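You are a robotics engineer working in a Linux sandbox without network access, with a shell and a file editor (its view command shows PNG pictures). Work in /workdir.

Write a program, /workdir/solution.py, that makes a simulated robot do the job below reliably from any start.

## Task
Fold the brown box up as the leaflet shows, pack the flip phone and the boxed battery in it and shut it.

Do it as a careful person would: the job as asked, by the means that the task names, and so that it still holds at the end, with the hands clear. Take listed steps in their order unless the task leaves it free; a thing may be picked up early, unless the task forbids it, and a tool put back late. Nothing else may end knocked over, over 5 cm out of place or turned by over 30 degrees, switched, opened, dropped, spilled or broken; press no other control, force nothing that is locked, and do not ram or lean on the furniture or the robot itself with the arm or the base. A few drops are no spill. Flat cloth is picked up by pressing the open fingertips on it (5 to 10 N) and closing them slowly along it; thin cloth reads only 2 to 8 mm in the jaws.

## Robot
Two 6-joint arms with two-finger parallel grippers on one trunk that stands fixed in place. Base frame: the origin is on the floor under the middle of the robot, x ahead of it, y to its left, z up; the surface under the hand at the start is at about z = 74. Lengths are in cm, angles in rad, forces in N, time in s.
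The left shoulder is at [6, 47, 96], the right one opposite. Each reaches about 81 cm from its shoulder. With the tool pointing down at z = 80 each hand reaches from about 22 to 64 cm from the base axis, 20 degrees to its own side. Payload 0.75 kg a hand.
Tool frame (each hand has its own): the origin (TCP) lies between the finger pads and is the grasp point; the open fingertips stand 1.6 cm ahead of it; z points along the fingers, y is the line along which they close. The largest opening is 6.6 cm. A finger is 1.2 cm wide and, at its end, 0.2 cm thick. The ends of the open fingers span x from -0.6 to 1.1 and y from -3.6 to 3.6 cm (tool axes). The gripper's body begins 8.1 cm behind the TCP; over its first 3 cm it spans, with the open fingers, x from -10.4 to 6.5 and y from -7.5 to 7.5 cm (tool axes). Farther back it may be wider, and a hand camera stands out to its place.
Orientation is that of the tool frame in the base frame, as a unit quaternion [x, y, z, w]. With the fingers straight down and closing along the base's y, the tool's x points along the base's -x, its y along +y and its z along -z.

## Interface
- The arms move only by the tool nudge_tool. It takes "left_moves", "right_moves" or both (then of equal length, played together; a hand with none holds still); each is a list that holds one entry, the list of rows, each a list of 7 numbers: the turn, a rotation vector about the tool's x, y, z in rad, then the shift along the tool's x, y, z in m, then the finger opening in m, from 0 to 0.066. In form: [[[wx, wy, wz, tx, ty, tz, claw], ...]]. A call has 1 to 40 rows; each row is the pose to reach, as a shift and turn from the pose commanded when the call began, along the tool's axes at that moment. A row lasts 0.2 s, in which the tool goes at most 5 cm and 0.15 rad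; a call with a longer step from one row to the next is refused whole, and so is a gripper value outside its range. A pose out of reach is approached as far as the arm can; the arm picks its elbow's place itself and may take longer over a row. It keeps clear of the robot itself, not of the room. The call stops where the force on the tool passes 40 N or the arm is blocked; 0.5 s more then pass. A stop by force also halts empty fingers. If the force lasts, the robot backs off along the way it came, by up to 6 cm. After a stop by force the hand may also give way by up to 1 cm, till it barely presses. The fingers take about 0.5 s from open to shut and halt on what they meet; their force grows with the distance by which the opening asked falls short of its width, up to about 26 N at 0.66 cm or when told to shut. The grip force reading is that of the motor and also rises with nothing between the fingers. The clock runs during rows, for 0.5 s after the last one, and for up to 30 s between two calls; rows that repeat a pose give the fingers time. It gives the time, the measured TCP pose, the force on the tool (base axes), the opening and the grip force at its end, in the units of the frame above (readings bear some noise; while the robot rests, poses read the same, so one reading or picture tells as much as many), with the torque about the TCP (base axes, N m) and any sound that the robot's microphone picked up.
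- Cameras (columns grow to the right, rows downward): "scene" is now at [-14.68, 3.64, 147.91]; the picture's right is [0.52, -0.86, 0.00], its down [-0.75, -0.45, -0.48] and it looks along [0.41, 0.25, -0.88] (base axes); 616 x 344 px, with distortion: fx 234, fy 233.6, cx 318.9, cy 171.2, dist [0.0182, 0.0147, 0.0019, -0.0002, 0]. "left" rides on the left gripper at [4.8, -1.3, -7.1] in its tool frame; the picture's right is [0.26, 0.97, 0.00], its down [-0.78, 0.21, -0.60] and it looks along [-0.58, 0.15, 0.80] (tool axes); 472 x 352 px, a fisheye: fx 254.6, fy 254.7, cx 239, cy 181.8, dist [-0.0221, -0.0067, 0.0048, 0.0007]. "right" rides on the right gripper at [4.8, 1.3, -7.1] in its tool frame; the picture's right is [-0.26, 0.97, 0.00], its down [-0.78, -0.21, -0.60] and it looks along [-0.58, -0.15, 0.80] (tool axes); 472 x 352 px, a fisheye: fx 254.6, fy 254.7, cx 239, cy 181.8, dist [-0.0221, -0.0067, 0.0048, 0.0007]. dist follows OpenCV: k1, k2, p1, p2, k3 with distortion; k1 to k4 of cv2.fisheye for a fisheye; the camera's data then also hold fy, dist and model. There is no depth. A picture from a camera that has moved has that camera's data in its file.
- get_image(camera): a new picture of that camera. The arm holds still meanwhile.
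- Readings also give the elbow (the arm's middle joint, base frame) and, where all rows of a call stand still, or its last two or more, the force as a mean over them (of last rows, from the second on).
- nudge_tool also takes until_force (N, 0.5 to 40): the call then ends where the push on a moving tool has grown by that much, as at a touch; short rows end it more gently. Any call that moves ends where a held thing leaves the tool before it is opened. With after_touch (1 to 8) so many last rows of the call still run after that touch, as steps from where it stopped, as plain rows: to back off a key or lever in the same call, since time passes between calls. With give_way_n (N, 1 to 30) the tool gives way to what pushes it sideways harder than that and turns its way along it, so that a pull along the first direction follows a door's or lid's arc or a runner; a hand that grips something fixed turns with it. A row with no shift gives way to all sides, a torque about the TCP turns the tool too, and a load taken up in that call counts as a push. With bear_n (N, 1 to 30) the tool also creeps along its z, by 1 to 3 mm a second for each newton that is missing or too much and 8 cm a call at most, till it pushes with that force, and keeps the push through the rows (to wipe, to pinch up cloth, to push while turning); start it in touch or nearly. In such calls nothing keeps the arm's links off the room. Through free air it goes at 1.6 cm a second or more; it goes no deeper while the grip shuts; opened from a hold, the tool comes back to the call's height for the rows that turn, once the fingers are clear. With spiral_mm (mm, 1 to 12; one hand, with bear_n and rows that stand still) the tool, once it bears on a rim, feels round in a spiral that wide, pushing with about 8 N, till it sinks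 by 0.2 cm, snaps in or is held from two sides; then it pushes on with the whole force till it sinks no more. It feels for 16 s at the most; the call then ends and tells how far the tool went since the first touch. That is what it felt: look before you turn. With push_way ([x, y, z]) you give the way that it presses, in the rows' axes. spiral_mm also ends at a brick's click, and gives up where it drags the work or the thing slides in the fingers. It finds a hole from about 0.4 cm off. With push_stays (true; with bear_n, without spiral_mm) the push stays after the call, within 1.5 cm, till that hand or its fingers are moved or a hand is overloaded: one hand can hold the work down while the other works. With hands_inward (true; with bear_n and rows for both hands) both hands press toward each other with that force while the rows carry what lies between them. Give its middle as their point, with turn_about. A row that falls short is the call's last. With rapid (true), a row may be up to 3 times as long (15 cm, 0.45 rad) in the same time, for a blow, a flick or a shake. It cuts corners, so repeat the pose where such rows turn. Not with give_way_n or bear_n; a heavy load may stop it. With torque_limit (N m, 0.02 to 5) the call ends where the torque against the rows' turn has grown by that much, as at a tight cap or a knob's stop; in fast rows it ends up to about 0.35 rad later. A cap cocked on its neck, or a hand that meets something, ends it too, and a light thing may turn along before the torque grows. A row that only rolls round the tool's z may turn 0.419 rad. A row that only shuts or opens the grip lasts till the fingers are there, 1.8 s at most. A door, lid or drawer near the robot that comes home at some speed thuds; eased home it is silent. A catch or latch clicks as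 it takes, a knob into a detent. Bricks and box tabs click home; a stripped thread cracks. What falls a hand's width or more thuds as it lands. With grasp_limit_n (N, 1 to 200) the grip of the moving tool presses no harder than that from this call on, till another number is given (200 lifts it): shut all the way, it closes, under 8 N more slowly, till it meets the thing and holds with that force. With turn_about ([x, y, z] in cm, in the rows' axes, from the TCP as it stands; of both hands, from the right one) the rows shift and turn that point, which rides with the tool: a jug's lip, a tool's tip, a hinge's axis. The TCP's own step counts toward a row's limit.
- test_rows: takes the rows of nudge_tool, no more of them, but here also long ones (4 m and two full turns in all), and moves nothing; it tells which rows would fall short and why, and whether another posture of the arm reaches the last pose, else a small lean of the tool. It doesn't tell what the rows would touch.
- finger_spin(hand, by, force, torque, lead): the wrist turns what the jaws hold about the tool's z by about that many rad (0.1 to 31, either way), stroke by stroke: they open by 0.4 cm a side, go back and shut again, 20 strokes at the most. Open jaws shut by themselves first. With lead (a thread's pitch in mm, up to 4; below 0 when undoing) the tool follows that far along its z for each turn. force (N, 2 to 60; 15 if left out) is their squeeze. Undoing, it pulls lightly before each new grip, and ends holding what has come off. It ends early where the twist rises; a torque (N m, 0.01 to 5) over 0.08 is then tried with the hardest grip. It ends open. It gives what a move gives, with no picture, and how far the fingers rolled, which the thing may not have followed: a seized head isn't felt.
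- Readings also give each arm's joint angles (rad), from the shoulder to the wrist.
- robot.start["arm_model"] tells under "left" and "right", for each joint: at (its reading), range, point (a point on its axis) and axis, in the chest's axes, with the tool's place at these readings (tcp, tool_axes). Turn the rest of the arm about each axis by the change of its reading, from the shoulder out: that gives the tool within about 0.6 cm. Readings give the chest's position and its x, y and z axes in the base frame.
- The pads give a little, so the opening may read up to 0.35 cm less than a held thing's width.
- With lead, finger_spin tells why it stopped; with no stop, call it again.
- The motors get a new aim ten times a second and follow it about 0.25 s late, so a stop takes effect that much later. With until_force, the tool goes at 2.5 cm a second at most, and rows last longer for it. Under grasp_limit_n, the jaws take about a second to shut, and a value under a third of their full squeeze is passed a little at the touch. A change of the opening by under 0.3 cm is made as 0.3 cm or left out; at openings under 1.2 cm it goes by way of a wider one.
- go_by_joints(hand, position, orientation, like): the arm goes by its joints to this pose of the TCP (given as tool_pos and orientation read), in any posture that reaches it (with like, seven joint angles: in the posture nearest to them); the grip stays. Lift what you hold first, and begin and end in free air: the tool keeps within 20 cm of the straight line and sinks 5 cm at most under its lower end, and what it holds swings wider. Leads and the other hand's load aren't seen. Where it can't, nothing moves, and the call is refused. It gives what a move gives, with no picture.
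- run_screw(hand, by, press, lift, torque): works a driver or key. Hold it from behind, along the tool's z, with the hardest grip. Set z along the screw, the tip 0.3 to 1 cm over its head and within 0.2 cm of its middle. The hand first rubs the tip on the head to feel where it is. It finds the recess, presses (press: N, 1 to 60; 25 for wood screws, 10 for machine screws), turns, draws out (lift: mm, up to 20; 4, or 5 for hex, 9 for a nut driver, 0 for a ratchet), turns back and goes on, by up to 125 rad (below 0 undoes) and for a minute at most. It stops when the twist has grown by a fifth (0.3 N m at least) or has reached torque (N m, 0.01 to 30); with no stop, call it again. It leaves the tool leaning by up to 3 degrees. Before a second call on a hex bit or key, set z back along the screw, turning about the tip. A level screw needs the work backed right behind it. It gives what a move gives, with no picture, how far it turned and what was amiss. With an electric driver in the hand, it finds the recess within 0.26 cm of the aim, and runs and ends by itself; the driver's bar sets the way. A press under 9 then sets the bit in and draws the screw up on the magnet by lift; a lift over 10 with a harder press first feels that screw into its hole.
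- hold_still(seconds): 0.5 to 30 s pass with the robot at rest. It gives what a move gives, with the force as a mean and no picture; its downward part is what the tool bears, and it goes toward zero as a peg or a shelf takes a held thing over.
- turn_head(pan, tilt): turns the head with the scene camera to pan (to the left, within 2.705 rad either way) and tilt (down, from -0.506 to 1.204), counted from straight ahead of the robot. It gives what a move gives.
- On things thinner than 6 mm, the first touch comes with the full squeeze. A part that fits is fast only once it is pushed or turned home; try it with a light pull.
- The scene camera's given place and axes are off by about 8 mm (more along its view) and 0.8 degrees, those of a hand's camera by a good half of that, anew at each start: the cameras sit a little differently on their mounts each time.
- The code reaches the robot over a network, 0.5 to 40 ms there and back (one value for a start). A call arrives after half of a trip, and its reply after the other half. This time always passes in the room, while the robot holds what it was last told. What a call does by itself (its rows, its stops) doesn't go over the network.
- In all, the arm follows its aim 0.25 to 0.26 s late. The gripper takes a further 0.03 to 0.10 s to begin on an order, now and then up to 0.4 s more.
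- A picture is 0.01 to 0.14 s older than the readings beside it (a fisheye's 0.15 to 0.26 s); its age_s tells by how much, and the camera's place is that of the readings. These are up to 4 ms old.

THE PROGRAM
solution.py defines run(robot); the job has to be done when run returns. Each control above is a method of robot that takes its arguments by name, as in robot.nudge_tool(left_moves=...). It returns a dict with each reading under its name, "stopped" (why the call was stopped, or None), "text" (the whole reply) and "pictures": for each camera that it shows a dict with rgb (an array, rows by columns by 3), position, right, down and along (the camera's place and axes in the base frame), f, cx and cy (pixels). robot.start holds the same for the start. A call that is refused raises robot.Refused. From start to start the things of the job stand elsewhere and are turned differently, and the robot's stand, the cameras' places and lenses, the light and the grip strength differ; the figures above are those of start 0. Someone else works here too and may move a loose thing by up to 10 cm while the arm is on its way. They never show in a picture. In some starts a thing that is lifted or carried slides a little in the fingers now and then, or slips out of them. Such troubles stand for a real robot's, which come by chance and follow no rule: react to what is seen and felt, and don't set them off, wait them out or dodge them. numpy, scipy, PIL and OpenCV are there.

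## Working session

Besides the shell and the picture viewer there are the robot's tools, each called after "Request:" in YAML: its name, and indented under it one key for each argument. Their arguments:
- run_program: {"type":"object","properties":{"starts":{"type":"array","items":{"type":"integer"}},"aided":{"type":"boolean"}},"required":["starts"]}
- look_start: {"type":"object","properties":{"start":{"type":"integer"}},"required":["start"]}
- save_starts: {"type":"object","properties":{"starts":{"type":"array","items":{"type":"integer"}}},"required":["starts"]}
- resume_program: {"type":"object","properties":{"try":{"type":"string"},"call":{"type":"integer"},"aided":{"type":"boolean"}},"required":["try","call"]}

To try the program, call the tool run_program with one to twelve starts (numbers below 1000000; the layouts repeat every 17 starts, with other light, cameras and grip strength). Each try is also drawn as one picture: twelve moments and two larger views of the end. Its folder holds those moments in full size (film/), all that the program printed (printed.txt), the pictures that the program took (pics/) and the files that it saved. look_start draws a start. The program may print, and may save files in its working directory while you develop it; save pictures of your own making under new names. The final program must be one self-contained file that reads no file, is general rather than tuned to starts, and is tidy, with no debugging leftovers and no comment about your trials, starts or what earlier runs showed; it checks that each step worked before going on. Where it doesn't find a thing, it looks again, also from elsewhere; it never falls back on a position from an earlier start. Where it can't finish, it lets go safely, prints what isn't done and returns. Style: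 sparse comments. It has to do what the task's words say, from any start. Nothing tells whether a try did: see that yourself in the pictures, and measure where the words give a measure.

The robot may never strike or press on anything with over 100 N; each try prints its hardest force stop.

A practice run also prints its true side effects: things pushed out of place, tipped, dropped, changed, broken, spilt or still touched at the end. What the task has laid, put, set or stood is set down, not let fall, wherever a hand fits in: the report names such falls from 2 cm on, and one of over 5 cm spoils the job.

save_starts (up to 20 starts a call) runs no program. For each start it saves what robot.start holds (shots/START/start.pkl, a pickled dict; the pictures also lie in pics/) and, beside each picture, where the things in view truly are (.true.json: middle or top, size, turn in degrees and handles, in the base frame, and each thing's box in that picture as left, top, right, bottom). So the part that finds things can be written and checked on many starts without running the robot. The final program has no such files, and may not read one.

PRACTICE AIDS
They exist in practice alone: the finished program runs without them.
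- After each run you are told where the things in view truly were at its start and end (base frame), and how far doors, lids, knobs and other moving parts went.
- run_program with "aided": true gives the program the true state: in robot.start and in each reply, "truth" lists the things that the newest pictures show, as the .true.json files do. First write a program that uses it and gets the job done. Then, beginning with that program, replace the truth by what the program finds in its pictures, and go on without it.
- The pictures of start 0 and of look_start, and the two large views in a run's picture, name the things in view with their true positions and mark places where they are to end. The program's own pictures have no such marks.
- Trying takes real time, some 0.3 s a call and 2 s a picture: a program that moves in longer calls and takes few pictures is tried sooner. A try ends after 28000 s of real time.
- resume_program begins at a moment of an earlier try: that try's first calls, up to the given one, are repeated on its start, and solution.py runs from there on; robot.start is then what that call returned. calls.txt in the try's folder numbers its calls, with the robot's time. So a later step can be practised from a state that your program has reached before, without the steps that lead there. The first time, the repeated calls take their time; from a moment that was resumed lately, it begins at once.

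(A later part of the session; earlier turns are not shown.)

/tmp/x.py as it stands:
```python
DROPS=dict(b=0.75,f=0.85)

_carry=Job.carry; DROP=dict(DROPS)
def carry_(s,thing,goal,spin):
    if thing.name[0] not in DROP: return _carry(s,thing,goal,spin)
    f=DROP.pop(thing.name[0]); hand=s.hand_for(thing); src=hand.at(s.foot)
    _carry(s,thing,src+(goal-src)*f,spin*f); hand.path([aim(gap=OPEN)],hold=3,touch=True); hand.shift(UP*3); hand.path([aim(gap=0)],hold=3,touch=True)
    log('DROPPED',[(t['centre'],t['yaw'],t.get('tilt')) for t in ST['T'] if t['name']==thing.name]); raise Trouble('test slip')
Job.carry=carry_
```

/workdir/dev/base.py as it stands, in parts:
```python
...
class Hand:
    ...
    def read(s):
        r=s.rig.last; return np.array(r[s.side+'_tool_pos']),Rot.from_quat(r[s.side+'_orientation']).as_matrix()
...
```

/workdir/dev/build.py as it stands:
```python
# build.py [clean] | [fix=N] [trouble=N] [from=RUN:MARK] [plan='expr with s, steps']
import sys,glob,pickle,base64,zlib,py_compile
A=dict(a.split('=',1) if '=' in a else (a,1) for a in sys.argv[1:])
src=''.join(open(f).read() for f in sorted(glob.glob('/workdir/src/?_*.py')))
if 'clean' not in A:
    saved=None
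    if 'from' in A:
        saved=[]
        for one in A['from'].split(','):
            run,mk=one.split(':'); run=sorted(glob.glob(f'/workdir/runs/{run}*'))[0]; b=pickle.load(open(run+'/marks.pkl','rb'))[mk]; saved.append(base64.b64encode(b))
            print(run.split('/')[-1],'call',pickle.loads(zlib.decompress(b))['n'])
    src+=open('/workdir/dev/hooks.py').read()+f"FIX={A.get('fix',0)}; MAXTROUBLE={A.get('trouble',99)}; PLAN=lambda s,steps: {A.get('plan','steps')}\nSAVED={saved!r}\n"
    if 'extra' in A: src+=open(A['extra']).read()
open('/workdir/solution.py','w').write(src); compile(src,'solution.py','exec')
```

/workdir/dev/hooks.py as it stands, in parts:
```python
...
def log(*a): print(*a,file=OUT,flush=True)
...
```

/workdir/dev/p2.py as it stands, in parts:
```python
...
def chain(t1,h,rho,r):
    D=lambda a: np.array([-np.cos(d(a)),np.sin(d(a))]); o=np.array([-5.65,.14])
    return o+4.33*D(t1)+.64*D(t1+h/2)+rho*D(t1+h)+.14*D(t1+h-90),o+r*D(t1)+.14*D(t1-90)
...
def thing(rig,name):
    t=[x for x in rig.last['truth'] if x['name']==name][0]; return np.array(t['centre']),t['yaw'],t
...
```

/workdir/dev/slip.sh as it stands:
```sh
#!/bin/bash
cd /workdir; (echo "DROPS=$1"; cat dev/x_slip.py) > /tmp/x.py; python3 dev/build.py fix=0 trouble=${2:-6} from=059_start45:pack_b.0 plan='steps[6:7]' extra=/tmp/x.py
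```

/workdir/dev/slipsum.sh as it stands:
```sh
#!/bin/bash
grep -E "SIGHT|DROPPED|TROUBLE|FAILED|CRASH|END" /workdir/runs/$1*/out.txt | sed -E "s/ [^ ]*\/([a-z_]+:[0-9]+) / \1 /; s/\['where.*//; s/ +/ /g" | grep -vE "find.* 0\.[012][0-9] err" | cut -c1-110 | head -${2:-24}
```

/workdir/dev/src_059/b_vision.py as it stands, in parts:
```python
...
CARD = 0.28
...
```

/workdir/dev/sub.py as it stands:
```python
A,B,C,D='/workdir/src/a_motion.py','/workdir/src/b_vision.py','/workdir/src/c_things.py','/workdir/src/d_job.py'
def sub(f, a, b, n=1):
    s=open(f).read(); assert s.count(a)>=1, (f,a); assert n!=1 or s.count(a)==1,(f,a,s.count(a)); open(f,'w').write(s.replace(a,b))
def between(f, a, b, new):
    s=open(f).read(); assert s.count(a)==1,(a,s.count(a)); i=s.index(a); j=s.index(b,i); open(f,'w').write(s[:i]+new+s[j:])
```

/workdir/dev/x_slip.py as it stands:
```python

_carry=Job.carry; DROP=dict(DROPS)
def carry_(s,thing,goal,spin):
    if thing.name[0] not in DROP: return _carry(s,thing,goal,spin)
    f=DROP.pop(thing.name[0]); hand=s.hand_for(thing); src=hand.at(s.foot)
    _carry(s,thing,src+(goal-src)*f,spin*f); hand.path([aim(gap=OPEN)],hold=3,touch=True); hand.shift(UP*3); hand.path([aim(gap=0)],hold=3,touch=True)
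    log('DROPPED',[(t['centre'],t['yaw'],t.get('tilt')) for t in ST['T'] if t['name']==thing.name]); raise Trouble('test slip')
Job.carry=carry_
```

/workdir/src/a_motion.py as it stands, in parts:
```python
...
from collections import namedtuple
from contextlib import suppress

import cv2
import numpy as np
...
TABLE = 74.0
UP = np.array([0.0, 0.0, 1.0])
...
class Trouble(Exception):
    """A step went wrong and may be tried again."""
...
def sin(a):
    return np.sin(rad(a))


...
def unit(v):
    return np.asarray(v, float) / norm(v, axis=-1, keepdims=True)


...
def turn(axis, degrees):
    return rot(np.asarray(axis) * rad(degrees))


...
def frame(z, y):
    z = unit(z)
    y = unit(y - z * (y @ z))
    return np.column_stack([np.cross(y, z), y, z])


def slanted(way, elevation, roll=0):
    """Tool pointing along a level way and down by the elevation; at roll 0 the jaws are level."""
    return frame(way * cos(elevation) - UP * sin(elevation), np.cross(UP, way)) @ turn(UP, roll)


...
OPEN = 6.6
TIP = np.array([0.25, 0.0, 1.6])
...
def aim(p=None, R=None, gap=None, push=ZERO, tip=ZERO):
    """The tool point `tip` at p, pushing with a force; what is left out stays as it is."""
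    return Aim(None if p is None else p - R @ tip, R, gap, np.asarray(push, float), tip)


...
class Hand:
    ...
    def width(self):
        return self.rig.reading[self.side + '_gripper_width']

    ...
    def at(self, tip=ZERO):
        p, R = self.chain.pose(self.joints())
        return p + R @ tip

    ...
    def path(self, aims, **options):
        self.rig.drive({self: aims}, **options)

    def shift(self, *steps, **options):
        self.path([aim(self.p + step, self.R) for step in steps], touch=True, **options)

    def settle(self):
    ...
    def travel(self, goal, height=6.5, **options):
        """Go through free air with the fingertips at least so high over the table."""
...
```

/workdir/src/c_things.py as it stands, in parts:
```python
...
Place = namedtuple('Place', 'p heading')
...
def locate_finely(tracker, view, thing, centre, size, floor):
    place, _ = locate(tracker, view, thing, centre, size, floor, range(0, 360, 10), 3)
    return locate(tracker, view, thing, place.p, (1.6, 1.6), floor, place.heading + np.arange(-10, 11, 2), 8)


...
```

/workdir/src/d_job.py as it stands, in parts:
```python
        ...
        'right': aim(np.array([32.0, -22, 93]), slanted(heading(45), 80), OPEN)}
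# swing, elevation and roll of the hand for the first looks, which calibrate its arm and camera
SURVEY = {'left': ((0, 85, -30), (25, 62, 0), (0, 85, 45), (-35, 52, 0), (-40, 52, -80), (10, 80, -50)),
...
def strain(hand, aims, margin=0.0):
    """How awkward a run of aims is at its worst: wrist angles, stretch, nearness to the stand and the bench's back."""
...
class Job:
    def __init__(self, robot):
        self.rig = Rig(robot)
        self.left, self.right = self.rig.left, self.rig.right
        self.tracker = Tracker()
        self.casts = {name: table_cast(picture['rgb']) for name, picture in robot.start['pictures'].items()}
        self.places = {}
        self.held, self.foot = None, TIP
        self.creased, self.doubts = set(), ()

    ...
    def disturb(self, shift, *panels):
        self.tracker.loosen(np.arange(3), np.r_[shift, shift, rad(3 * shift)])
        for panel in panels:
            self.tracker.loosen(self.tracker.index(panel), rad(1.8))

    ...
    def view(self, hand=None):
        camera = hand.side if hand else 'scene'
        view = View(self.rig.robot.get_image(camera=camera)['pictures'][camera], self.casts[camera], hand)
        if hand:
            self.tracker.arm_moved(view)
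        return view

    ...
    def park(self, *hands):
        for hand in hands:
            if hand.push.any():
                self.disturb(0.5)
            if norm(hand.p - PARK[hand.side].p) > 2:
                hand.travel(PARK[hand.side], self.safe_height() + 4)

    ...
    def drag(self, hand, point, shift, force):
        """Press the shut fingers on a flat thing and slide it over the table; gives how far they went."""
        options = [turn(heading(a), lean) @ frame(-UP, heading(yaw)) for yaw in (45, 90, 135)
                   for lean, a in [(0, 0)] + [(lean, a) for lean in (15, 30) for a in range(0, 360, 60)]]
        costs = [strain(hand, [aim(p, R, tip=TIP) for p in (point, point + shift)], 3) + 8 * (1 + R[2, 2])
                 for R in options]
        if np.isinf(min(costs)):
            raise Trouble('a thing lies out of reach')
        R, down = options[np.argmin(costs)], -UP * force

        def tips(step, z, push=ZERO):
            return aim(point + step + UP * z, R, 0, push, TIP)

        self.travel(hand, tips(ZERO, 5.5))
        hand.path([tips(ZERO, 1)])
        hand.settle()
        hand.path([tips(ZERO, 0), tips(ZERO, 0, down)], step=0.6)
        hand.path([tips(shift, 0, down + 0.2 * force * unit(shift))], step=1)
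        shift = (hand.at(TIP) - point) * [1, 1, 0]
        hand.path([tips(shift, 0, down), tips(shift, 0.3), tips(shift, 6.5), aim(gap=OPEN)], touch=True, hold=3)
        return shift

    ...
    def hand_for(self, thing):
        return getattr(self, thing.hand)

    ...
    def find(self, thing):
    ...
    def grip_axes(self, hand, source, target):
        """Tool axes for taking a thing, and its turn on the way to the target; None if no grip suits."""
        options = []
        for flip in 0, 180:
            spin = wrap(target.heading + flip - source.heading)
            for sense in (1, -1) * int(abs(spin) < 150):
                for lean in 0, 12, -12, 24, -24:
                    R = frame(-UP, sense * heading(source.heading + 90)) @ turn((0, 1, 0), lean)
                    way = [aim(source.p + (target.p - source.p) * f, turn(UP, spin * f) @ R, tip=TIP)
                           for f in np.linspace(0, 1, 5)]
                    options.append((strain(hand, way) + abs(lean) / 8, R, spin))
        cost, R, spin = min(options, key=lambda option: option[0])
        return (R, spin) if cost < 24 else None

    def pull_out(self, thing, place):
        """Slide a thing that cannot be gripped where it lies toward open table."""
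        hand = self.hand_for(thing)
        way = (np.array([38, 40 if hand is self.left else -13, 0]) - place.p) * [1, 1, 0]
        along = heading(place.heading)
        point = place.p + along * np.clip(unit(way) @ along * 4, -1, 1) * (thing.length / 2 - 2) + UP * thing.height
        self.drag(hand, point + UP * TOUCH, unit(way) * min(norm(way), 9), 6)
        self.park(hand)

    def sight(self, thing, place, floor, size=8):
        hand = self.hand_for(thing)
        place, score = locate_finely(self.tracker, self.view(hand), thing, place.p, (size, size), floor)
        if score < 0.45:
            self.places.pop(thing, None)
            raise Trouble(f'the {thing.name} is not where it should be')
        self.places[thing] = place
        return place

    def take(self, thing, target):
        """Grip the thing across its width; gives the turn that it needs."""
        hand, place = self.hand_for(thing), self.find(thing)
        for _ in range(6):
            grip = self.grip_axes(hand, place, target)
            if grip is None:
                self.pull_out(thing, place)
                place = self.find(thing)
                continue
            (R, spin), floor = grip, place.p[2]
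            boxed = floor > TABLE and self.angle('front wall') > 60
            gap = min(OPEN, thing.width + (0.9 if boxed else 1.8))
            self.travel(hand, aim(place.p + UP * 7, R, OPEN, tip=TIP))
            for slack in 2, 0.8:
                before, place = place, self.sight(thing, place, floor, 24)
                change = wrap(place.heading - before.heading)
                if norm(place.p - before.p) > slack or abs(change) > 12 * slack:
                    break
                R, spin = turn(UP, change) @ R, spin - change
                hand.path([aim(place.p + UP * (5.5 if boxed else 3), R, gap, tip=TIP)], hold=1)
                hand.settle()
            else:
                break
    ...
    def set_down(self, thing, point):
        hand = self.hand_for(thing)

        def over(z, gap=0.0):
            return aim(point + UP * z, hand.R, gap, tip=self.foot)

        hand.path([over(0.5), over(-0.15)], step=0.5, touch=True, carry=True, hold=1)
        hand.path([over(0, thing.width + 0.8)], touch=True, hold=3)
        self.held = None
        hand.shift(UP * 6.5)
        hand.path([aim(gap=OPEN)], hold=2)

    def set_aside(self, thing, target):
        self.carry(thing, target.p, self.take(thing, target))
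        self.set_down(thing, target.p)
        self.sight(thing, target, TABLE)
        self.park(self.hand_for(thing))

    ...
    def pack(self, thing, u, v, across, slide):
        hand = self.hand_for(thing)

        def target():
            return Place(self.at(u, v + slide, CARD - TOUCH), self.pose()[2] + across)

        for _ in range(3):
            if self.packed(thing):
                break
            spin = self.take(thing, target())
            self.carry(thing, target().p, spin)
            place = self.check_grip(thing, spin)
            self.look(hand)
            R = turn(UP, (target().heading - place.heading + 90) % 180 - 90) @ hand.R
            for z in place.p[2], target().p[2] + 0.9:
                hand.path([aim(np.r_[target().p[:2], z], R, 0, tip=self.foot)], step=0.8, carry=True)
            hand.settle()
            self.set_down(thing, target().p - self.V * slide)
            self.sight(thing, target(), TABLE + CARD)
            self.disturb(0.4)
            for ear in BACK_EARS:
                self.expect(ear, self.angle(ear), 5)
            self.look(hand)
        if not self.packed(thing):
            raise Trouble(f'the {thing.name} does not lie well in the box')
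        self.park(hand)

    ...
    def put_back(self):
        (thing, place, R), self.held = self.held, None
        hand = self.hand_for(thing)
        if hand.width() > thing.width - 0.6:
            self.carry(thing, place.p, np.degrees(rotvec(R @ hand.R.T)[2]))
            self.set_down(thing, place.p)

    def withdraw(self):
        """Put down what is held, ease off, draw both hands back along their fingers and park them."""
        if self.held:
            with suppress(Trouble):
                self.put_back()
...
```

```bash
cd /workdir && cat > /tmp/e.py <<'EOF'
exec(open('/workdir/dev/sub.py').read())
sub(A,"from contextlib import suppress\n","from contextlib import suppress\nfrom itertools import product\n")
sub(D,"# swing, elevation and roll of the hand","""OPEN_TABLE = {'left': np.array([38, 40, TABLE]), 'right': np.array([38, -13, TABLE])}
LEANS = 0, 12, -12, 24, -24
# swing, elevation and roll of the hand""")
sub(D,"        self.places = {}\n","        self.places, self.astray = {}, {}\n")
sub(D,"for lean in 0, 12, -12, 24, -24:","for lean in LEANS:")
sub(D,"way = (np.array([38, 40 if hand is self.left else -13, 0]) - place.p) * [1, 1, 0]","way = (OPEN_TABLE[hand.side] - place.p) * [1, 1, 0]")
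between(D,"    def sight(self","        for _ in range(6):\n            grip",'''    def sight(self, thing, point, size=8):
        hand = self.hand_for(thing)
        place, score = locate_finely(self.tracker, self.view(hand), thing, point, (size, size), point[2])
        if score < 0.45:
            self.places.pop(thing, None)
            raise Trouble(f'the {thing.name} is not where it should be')
        self.places[thing] = place
        return place

    def close_on(self, thing):
        hand = self.hand_for(thing)
        hand.path([aim(gap=0)], hold=5, touch=True, grasp_limit_n=200)
        if abs(hand.width() - thing.width) > 0.45:
            raise Trouble(f'the jaws missed the {thing.name}')

    def views_round(self, hand, point):
        views, way = [self.view()], unit((point - hand.chain.points[1]) * [1, 1, 0])
        for swing, elevation in (-30, 60), (30, 60), (0, 80):
            R = slanted(turn(UP, swing) @ way, elevation)
            with suppress(Trouble):
                self.travel(hand, aim(np.r_[point[:2], TABLE] - R[:, 2] * 13 / sin(elevation), R, OPEN, tip=TIP))
                views.append(self.view(hand))
        return views

    def lay_flat(self, thing):
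        """A thing that slipped may lean on the box or lie on its rim: take it as it lies and lay it on the table."""
        hand, near = self.hand_for(thing), self.astray[thing]
        middle, axes, score = locate_askew(self.tracker, self.views_round(hand, near), thing, near)
        if score < 0.3 or middle[2] < TABLE + thing.height / 2 + 1.1:
            return self.park(hand)
        self.astray[thing], across, spot, options = middle, axes[:, 1], OPEN_TABLE[hand.side], []
        for sense, first, last in product((1, -1), LEANS, LEANS):
            R = frame(across * across[2] - UP, sense * across) @ turn((0, 1, 0), first)
            level = frame(-UP, sense * across) @ turn((0, 1, 0), last)
            slant = 1 - (level @ R.T @ axes)[2, 2]
            cost = strain(hand, [aim(middle, R, tip=TIP), aim(spot, level, tip=TIP)])
            options.append((cost + 60 * slant + (abs(first) + abs(last)) / 16, R, level))
        cost, R, level = min(options, key=lambda option: option[0])
        if np.isinf(cost):
            raise Trouble(f'the {thing.name} lies out of reach')
        self.travel(hand, aim(middle - 4.5 * R[:, 2], R, OPEN, tip=TIP))
        hand.settle()
        hand.path([aim(middle + 0.4 * R[:, 2], R, OPEN, tip=TIP)], step=0.5, touch=True)
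        self.close_on(thing)
        self.held, self.foot = (thing, Place(spot, 0), level), TIP + UP @ level * (0.4 - thing.height / 2)
        hand.path([aim(np.r_[point[:2], TABLE + z], axes, 0, tip=self.foot) for point, z, axes
                   in ((middle, 6.5, R), (middle, 7, level), (spot, 7, level), (spot, 2.5, level))],
                  step=1.5, swing=0.1, carry=True)
        self.set_down(thing, spot)
        self.park(hand)
        self.disturb(0.8)

    def take(self, thing, target):
        """Grip the thing across its width; gives the turn that it needs."""
        if thing in self.astray:
            self.lay_flat(thing)
        hand, place = self.hand_for(thing), self.find(thing)
        self.astray[thing] = place.p
''')
sub(D,"self.sight(thing, place, floor, 24)","self.sight(thing, place.p, 24)")
sub(D,'''        hand.settle()
        hand.path([aim(gap=0)], hold=5, touch=True, grasp_limit_n=200)
        if abs(hand.width() - thing.width) > 0.45:
            raise Trouble(f'the jaws missed the {thing.name}')
        self.held''','''        hand.settle()
        self.close_on(thing)
        self.held''')
sub(D,'''        self.held = None
        hand.shift(UP * 6.5)
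        hand.path([aim(gap=OPEN)], hold=2)
''','''        self.held, self.astray[thing] = None, point
        hand.shift(UP * 6.5)
        hand.path([aim(gap=OPEN)], hold=2)
        self.sight(thing, point)
        del self.astray[thing]
''')
sub(D,"        self.sight(thing, target, TABLE)\n","")
sub(D,"            self.sight(thing, target(), TABLE + CARD)\n","")
sub(D,'''            self.set_down(thing, place.p)

''','''            self.set_down(thing, place.p)
        else:
            self.places.pop(thing, None)
            self.astray[thing] = hand.at(TIP)

''')
EOF
python3 /tmp/e.py; cat >> dev/x_slip.py <<'EOF'
_ask=locate_askew
def locate_askew(tr,views,thing,near):
    r=_ask(tr,views,thing,near); log('SIGHT askew',len(views),r[0],Rotation.from_matrix(r[1]).as_euler('ZYX',degrees=True).round(),'%.2f'%r[2],[(t['centre'],t['yaw'],t.get('tilt')) for t in ST['T'] if t['name']==thing.name]); return r
EOF
bash dev/slip.sh "dict(b=0.55,f=0.85)"
```

```text
059_start45 call 539
```

Request:
resume_program:
  try: "059_start45"
  call: 539
  aided: true

```text
start 45: the program ran to its end; ended at 986 s after 131 calls; force stops 0; side effects: none; picture: runs/062_start45/film.png
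truly, at the start (base frame, cm): brown box middle [32.4, 19.1, 74.1], turned -87.0 degrees; flip phone middle [45.8, 41.0, 74.9], turned -152.0 degrees; brown box inside top [32.6, 19.1, 74.3], turned -87.0 degrees; boxed battery middle [39.5, -3.8, 74.8], turned -12.0 degrees; brown box right front ear middle [25.0, 7.3, 74.1], turned to -0.0 degrees (shut 90.0, open 0.0); brown box right side middle [33.0, 7.8, 74.1], turned to 0.0 degrees (shut 90.0, open 0.0); brown box right back ear middle [40.8, 8.2, 74.1], turned to 0.0 degrees (shut 90.0, open 0.0); brown box front wall middle [24.6, 18.6, 74.1], turned to -0.0 degrees (shut 90.0, open 0.0); brown box wall top middle [22.1, 18.5, 74.1], turned to -0.0 degrees (shut 90.0, open 0.0); brown box inner wall middle [19.7, 18.4, 74.1], turned to -0.0 degrees (shut 90.0, open 0.0); brown box back wall middle [40.2, 19.5, 74.1], turned to -0.0 degrees (shut 90.0, open 0.0); brown box right lid wing middle [48.3, 9.7, 74.1], turned to 0.0 degrees (shut 90.0, open 0.0); brown box left side middle [31.8, 30.4, 74.1], turned to 0.0 degrees (shut 90.0, open 0.0); brown box left back ear middle [39.5, 30.8, 74.1], turned to 0.0 degrees (shut 90.0, open 0.0); brown box left front ear middle [23.8, 29.9, 74.1], turned to -0.0 degrees (shut 90.0, open 0.0); brown box left lid wing middle [47.2, 30.1, 74.1], turned to 0.0 degrees (shut 90.0, open 0.0)
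truly, at the end (base frame, cm): brown box middle [37.5, 2.1, 74.1], turned 0.0 degrees; flip phone middle [35.4, 2.0, 75.2], turned 180.0 degrees; brown box inside top [37.5, 2.2, 74.3], turned 0.0 degrees; boxed battery middle [42.6, 2.6, 75.1], turned 0.0 degrees; red charging lead middle [29.0, -25.9, 74.2]; red small plug middle [42.1, -22.7, 74.4], turned -90.0 degrees; red large plug middle [42.1, -29.1, 74.4], turned -90.0 degrees; brown box wall top middle [37.5, -3.3, 78.4], turned to 94.4 degrees (shut 90.0, open 0.0); yellow small plug middle [42.1, -35.5, 74.4], turned -90.0 degrees; yellow charging lead middle [29.0, -38.7, 74.2]; brown box left front ear middle [31.0, -3.2, 76.3], turned to 89.5 degrees (shut 90.0, open 0.0); brown box front wall middle [37.5, -3.6, 76.3], turned to 89.3 degrees (shut 90.0, open 0.0); brown box inner wall middle [37.5, -2.9, 76.3], turned to 84.6 degrees (shut 90.0, open 0.0); brown box lid flap middle [37.7, 23.0, 75.7], turned to 67.9 degrees (shut 90.0, open 0.0); yellow large plug middle [42.1, -41.9, 74.4], turned -90.0 degrees; brown box left side middle [28.4, 2.1, 76.3], turned to 90.0 degrees (shut 90.0, open 0.0)
truly, parts that move: brown box right front ear turns from 90 (shut) to 0 (open) degrees: -0 at the start, -0 to -0 on the way, -0 at the end; brown box right side turns from 90 (shut) to 0 (open) degrees: 0 at the start, 0 to 89.8 on the way, 89.7 at the end; brown box right back ear turns from 90 (shut) to 0 (open) degrees: 0 at the start, 0 to 89.8 on the way, 89.8 at the end; brown box front wall turns from 90 (shut) to 0 (open) degrees: -0 at the start, -0 to 89.4 on the way, 89.3 at the end; brown box wall top turns from 90 (shut) to 0 (open) degrees: -0 at the start, -0 to 94.4 on the way, 94.4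 at the end; brown box inner wall turns from 90 (shut) to 0 (open) degrees: -0 at the start, -0 to 84.6 on the way, 84.6 at the end; brown box back wall turns from 90 (shut) to 0 (open) degrees: -0 at the start, -0 to -0 on the way, 0 at the end; brown box right lid wing turns from 90 (shut) to 0 (open) degrees: 0 at the start, 0 to 94.8 on the way, 94.8 at the end
```

```bash
cd /workdir && bash dev/slipsum.sh 062 30
```

```text
SIGHT0 #540 find:1530 boxed battery [ 51.2 -13.2 74. ] 90 0.76 err [ 0.14 -0.12 0. ] 0
SIGHT1 #542 sight:1566 boxed battery [ 51.3 -13.3 74. ] 90 0.90 err [ 0.17 -0.21 0. ] 0
SIGHT2 #546 sight:1566 boxed battery [ 51.1 -13.4 74. ] 90 0.86 err [-0.04 -0.3 0. ] 0
DROPPED [([44.9, -5.6, 77.4], 3.0, 60)]
TROUBLE #558 test slip 
SIGHT askew 4 [45.01 -5.72 77.5 ] [ 91. -61. 3.] 0.69 [([44.9, -5.6, 77.4], 3.0, 60)]
SIGHT3 #581 sight:1566 boxed battery [ 38.1 -12.9 74. ] 94 0.51 err [ 0.12 -0.18 0. ] 0
SIGHT4 #584 find:1530 boxed battery [ 38.2 -12.8 74. ] 94 0.75 err [ 0.24 -0.06 0. ] 0
SIGHT5 #586 sight:1566 boxed battery [ 38. -12.8 74. ] 94 0.64 err [ 0.02 -0.15 0. ] 0
SIGHT6 #589 sight:1566 boxed battery [ 38.1 -12.6 74. ] 94 0.88 err [0.06 0.09 0. ] 0
SIGHT7 #598 check_grip:1671 boxed battery [41.5 1.9 78.8] 88 0.81 err [ 0.14 -0.07 -0.1 ] 0
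SIGHT8 #607 sight:1566 boxed battery [42.6 2.4 74.3] 88 0.88 err [ 0.19 -0.18 -0.02] 0
SIGHT9 #612 find:1530 flip phone [46.2 40.8 74. ] 208 0.62 err [ 0.41 -0.25 0. ] 0
SIGHT10 #614 sight:1566 flip phone [46. 41. 74.] 208 0.85 err [ 0.16 -0.04 0. ] 0
SIGHT11 #618 sight:1566 flip phone [46.2 41. 74. ] 208 0.87 err [0.37 0.04 0. ] 0
DROPPED [([36.1, 10.0, 75.2], 178.0, 0)]
TROUBLE #630 test slip 
SIGHT askew 4 [36.51 9.78 75.06] [174. -15. 1.] 0.70 [([36.1, 10.0, 75.2], 178.0, 0)]
SIGHT12 #644 find:1530 flip phone [36.5 9.9 74. ] 176 0.64 err [ 0.44 -0.12 -0.3 ] -2
SIGHT13 #646 sight:1566 flip phone [36.4 10. 74.3] 178 0.86 err [ 0.32 -0.04 -0.02] 0
SIGHT14 #650 sight:1566 flip phone [36.5 10. 74.3] 176 0.88 err [ 0.4 -0.04 -0.02] -2
SIGHT15 #656 check_grip:1671 flip phone [34.7 2.7 79.7] 180 0.86 err [ 0.36 0.06 -0. ] 0
SIGHT16 #666 sight:1566 flip phone [35.7 2. 74.3] 180 0.87 err [ 0.29 -0.01 -0.02] 0
END t=986 {'rfe': 90, 'rs': 90, 'rbe': 90, 'fw': 89, 'wt': 94, 'iw': 85, 'bw': 0, 'rlW': 95, 'ls': 90, 'lbe': 
```

```bash
cd /workdir && bash dev/slip.sh "dict(b=0.75,f=0.42)"
```

```text
059_start45 call 539
```

Request:
resume_program:
  try: "059_start45"
  call: 539
  aided: true

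```text
start 45: the program ran to its end; ended at 982 s after 134 calls; force stops 0; side effects: none; picture: runs/063_start45/film.png
truly, at the start (base frame, cm): brown box middle [32.4, 19.1, 74.1], turned -87.0 degrees; flip phone middle [45.8, 41.0, 74.9], turned -152.0 degrees; brown box inside top [32.6, 19.1, 74.3], turned -87.0 degrees; boxed battery middle [39.5, -3.8, 74.8], turned -12.0 degrees; brown box right front ear middle [25.0, 7.3, 74.1], turned to -0.0 degrees (shut 90.0, open 0.0); brown box right side middle [33.0, 7.8, 74.1], turned to 0.0 degrees (shut 90.0, open 0.0); brown box right back ear middle [40.8, 8.2, 74.1], turned to 0.0 degrees (shut 90.0, open 0.0); brown box front wall middle [24.6, 18.6, 74.1], turned to -0.0 degrees (shut 90.0, open 0.0); brown box wall top middle [22.1, 18.5, 74.1], turned to -0.0 degrees (shut 90.0, open 0.0); brown box inner wall middle [19.7, 18.4, 74.1], turned to -0.0 degrees (shut 90.0, open 0.0); brown box back wall middle [40.2, 19.5, 74.1], turned to -0.0 degrees (shut 90.0, open 0.0); brown box right lid wing middle [48.3, 9.7, 74.1], turned to 0.0 degrees (shut 90.0, open 0.0); brown box left side middle [31.8, 30.4, 74.1], turned to 0.0 degrees (shut 90.0, open 0.0); brown box left back ear middle [39.5, 30.8, 74.1], turned to 0.0 degrees (shut 90.0, open 0.0); brown box left front ear middle [23.8, 29.9, 74.1], turned to -0.0 degrees (shut 90.0, open 0.0); brown box left lid wing middle [47.2, 30.1, 74.1], turned to 0.0 degrees (shut 90.0, open 0.0)
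truly, at the end (base frame, cm): brown box middle [37.6, 0.9, 74.1], turned -1.0 degrees; flip phone middle [35.5, 1.6, 75.2], turned 179.0 degrees; brown box inside top [37.6, 1.1, 74.3], turned -1.0 degrees; boxed battery middle [42.8, 1.3, 75.1], turned -1.0 degrees; red charging lead middle [29.0, -25.9, 74.2]; red small plug middle [42.1, -22.7, 74.4], turned -90.0 degrees; red large plug middle [42.1, -29.1, 74.4], turned -90.0 degrees; brown box wall top middle [37.5, -4.4, 78.4], turned to 94.4 degrees (shut 90.0, open 0.0); brown box left front ear middle [31.1, -4.4, 76.3], turned to 89.5 degrees (shut 90.0, open 0.0); brown box front wall middle [37.5, -4.8, 76.3], turned to 89.3 degrees (shut 90.0, open 0.0); yellow small plug middle [42.1, -35.5, 74.4], turned -90.0 degrees; yellow charging lead middle [29.0, -38.7, 74.2]; brown box inner wall middle [37.5, -4.1, 76.3], turned to 84.6 degrees (shut 90.0, open 0.0); brown box lid flap middle [37.7, 22.2, 75.5], turned to 54.2 degrees (shut 90.0, open 0.0); brown box left side middle [28.4, 1.0, 76.3], turned to 89.9 degrees (shut 90.0, open 0.0); yellow large plug middle [42.1, -41.9, 74.4], turned -90.0 degrees
truly, parts that move: brown box right front ear turns from 90 (shut) to 0 (open) degrees: -0 at the start, -0 to -0 on the way, -0 at the end; brown box right side turns from 90 (shut) to 0 (open) degrees: 0 at the start, 0 to 89.8 on the way, 89.7 at the end; brown box right back ear turns from 90 (shut) to 0 (open) degrees: 0 at the start, 0 to 89.8 on the way, 89.8 at the end; brown box front wall turns from 90 (shut) to 0 (open) degrees: -0 at the start, -0 to 89.4 on the way, 89.3 at the end; brown box wall top turns from 90 (shut) to 0 (open) degrees: -0 at the start, -0 to 94.4 on the way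, 94.4 at the end; brown box inner wall turns from 90 (shut) to 0 (open) degrees: -0 at the start, -0 to 84.6 on the way, 84.6 at the end; brown box back wall turns from 90 (shut) to 0 (open) degrees: -0 at the start, -0 to -0 on the way, 0 at the end; brown box right lid wing turns from 90 (shut) to 0 (open) degrees: 0 at the start, 0 to 94.8 on the way, 94.8 at the end
```

```bash
cd /workdir && bash dev/slipsum.sh 063 40 | grep -vE "sight:.* 0\.[6-9][0-9] err"; bash dev/slip.sh "dict(b=0.86,f=0.53)"
```

```text
SIGHT0 #540 find:1530 boxed battery [ 51.2 -13.2 74. ] 90 0.76 err [ 0.14 -0.12 0. ] 0
DROPPED [([44.2, -1.5, 79.3], -1.0, 2)]
TROUBLE #559 test slip 
SIGHT askew 4 [44.39 -1.68 79.43] [88. 3. 1.] 0.88 [([44.2, -1.5, 79.3], -1.0, 2)]
SIGHT4 #583 find:1530 boxed battery [ 38.1 -13.2 74. ] 90 0.70 err [ 0.22 -0.02 0. ] 1
SIGHT7 #598 check_grip:1671 boxed battery [41.7 2.5 79.7] 88 0.81 err [ 0.28 -0.04 -0.15] 1
SIGHT9 #614 find:1530 flip phone [46.2 40.8 74. ] 208 0.62 err [ 0.41 -0.25 0. ] 0
DROPPED [([40.0, 28.1, 74.9], 169.0, 0)]
TROUBLE #629 test slip 
SIGHT askew 4 [40.39 27.91 74.87] [170. -11. 5.] 0.83 [([40.0, 28.1, 74.9], 169.0, 0)]
SIGHT12 #643 find:1530 flip phone [40.3 27.8 74. ] 172 0.63 err [ 0.33 -0.35 0. ] 3
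SIGHT15 #658 check_grip:1671 flip phone [34.6 2.6 79.4] 180 0.84 err [ 0.26 -0.02 0.15] 0
END t=982 {'rfe': 90, 'rs': 90, 'rbe': 90, 'fw': 89, 'wt': 94, 'iw': 85, 'bw': 0, 'rlW': 95, 'ls': 90, 'lbe': 
059_start45 call 539
```

Request:
resume_program:
  try: "059_start45"
  call: 539
  aided: true

```text
start 45: the program ran to its end; ended at 1042 s after 184 calls; force stops 0; side effects: none; picture: runs/064_start45/film.png
truly, at the start (base frame, cm): brown box middle [32.4, 19.1, 74.1], turned -87.0 degrees; flip phone middle [45.8, 41.0, 74.9], turned -152.0 degrees; brown box inside top [32.6, 19.1, 74.3], turned -87.0 degrees; boxed battery middle [39.5, -3.8, 74.8], turned -12.0 degrees; brown box right front ear middle [25.0, 7.3, 74.1], turned to -0.0 degrees (shut 90.0, open 0.0); brown box right side middle [33.0, 7.8, 74.1], turned to 0.0 degrees (shut 90.0, open 0.0); brown box right back ear middle [40.8, 8.2, 74.1], turned to 0.0 degrees (shut 90.0, open 0.0); brown box front wall middle [24.6, 18.6, 74.1], turned to -0.0 degrees (shut 90.0, open 0.0); brown box wall top middle [22.1, 18.5, 74.1], turned to -0.0 degrees (shut 90.0, open 0.0); brown box inner wall middle [19.7, 18.4, 74.1], turned to -0.0 degrees (shut 90.0, open 0.0); brown box back wall middle [40.2, 19.5, 74.1], turned to -0.0 degrees (shut 90.0, open 0.0); brown box right lid wing middle [48.3, 9.7, 74.1], turned to 0.0 degrees (shut 90.0, open 0.0); brown box left side middle [31.8, 30.4, 74.1], turned to 0.0 degrees (shut 90.0, open 0.0); brown box left back ear middle [39.5, 30.8, 74.1], turned to 0.0 degrees (shut 90.0, open 0.0); brown box left front ear middle [23.8, 29.9, 74.1], turned to -0.0 degrees (shut 90.0, open 0.0); brown box left lid wing middle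 [47.2, 30.1, 74.1], turned to 0.0 degrees (shut 90.0, open 0.0)
truly, at the end (base frame, cm): brown box middle [38.2, 2.6, 74.1], turned 3.0 degrees; flip phone middle [36.0, 2.6, 75.2], turned -178.0 degrees; brown box inside top [38.2, 2.7, 74.3], turned 3.0 degrees; boxed battery middle [43.2, 2.9, 75.1], turned 2.0 degrees; red charging lead middle [29.0, -25.9, 74.2]; red small plug middle [42.1, -22.7, 74.4], turned -90.0 degrees; red large plug middle [42.1, -29.1, 74.4], turned -90.0 degrees; yellow small plug middle [42.1, -35.5, 74.4], turned -90.0 degrees; brown box wall top middle [38.5, -2.8, 78.4], turned to 94.4 degrees (shut 90.0, open 0.0); yellow charging lead middle [29.0, -38.7, 74.2]; brown box left front ear middle [32.1, -3.1, 76.3], turned to 89.5 degrees (shut 90.0, open 0.0); brown box front wall middle [38.5, -3.1, 76.3], turned to 89.3 degrees (shut 90.0, open 0.0); brown box inner wall middle [38.5, -2.4, 76.3], turned to 84.6 degrees (shut 90.0, open 0.0); brown box lid flap middle [37.2, 23.8, 75.6], turned to 56.0 degrees (shut 90.0, open 0.0); yellow large plug middle [42.1, -41.9, 74.4], turned -90.0 degrees; brown box left side middle [29.1, 2.1, 76.3], turned to 89.9 degrees (shut 90.0, open 0.0)
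truly, parts that move: brown box right front ear turns from 90 (shut) to 0 (open) degrees: -0 at the start, -0 to 89.5 on the way, 89.5 at the end; brown box right side turns from 90 (shut) to 0 (open) degrees: 0 at the start, 0 to 89.8 on the way, 89.6 at the end; brown box right back ear turns from 90 (shut) to 0 (open) degrees: 0 at the start, 0 to 89.8 on the way, 89.8 at the end; brown box front wall turns from 90 (shut) to 0 (open) degrees: -0 at the start, -0 to 89.4 on the way, 89.3 at the end; brown box wall top turns from 90 (shut) to 0 (open) degrees: -0 at the start, -0 to 94.4 on the way, 94.4 at the end; brown box inner wall turns from 90 (shut) to 0 (open) degrees: -0 at the start, -0 to 84.6 on the way, 84.6 at the end; brown box back wall turns from 90 (shut) to 0 (open) degrees: -0 at the start, -0 to 0.1 on the way, 0 at the end; brown box right lid wing turns from 90 (shut) to 0 (open) degrees: 0 at the start, 0 to 94.8 on the way, 94.8 at the end
```

```bash
cd /workdir && bash dev/slipsum.sh 064 40 | grep -vE "sight:.* 0\.[6-9][0-9] err"
```

```text
SIGHT0 #540 find:1530 boxed battery [ 51.2 -13.2 74. ] 90 0.76 err [ 0.14 -0.12 0. ] 0
DROPPED [([42.9, 0.9, 75.1], -5.0, 0)]
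TROUBLE #557 test slip 
SIGHT askew 4 [43.12 0.71 75.09] [85. 1. 0.] 0.89 [([42.9, 0.9, 75.1], -5.0, 0)]
SIGHT3 #571 find:1530 boxed battery [43.3 0.8 74. ] 84 0.63 err [ 0.42 -0.12 -0.3 ] -1
TROUBLE #580 a finger came down on the boxed battery 
SIGHT askew 4 [43.86 0.57 75.26] [85. 3. -1.] 0.85 [([43.6, 0.8, 75.1], -3.0, 0)]
SIGHT6 #596 find:1530 boxed battery [44.2 0.7 74. ] 86 0.52 err [ 0.64 -0.14 -0.3 ] -1
TROUBLE #606 a finger came down on the boxed battery 
SIGHT askew 4 [43.11 1.76 75.14] [86. 1. 2.] 0.89 [([42.8, 2.0, 75.1], -5.0, 0)]
SIGHT9 #637 find:1530 boxed battery [43.3 1.9 74. ] 86 0.65 err [ 0.52 -0.09 -0.3 ] 1
SIGHT12 #651 check_grip:1671 boxed battery [42.2 2.7 79.3] 90 0.75 err [0.29 0.04 0.03] 1
SIGHT14 #665 find:1530 flip phone [46.2 40.8 74. ] 208 0.62 err [ 0.41 -0.25 0. ] 0
DROPPED [([40.3, 19.8, 75.2], -177.0, 0)]
TROUBLE #681 test slip 
SIGHT askew 4 [40.65 19.74 75.25] [-179. -11. -5.] 0.85 [([40.3, 19.8, 75.2], -177.0, 0)]
SIGHT17 #695 find:1530 flip phone [40.7 19.8 74. ] 182 0.65 err [ 0.45 -0.05 -0.3 ] -1
SIGHT20 #709 check_grip:1671 flip phone [35.2 2.9 79.6] 182 0.83 err [ 0.36 -0.04 0.12] 0
END t=1042 {'rfe': 90, 'rs': 90, 'rbe': 90, 'fw': 89, 'wt': 94, 'iw': 85, 'bw': 0, 'rlW': 95, 'ls': 90, 'lbe':
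```

```bash
cd /workdir
awk 'length>120 {print FILENAME": "FNR": "length}' src/*.py; python3 dev/build.py clean && cp solution.py dev/solution_clean_065.py; python3 dev/build.py fix=0 trouble=10
```

```text
(no output)
```

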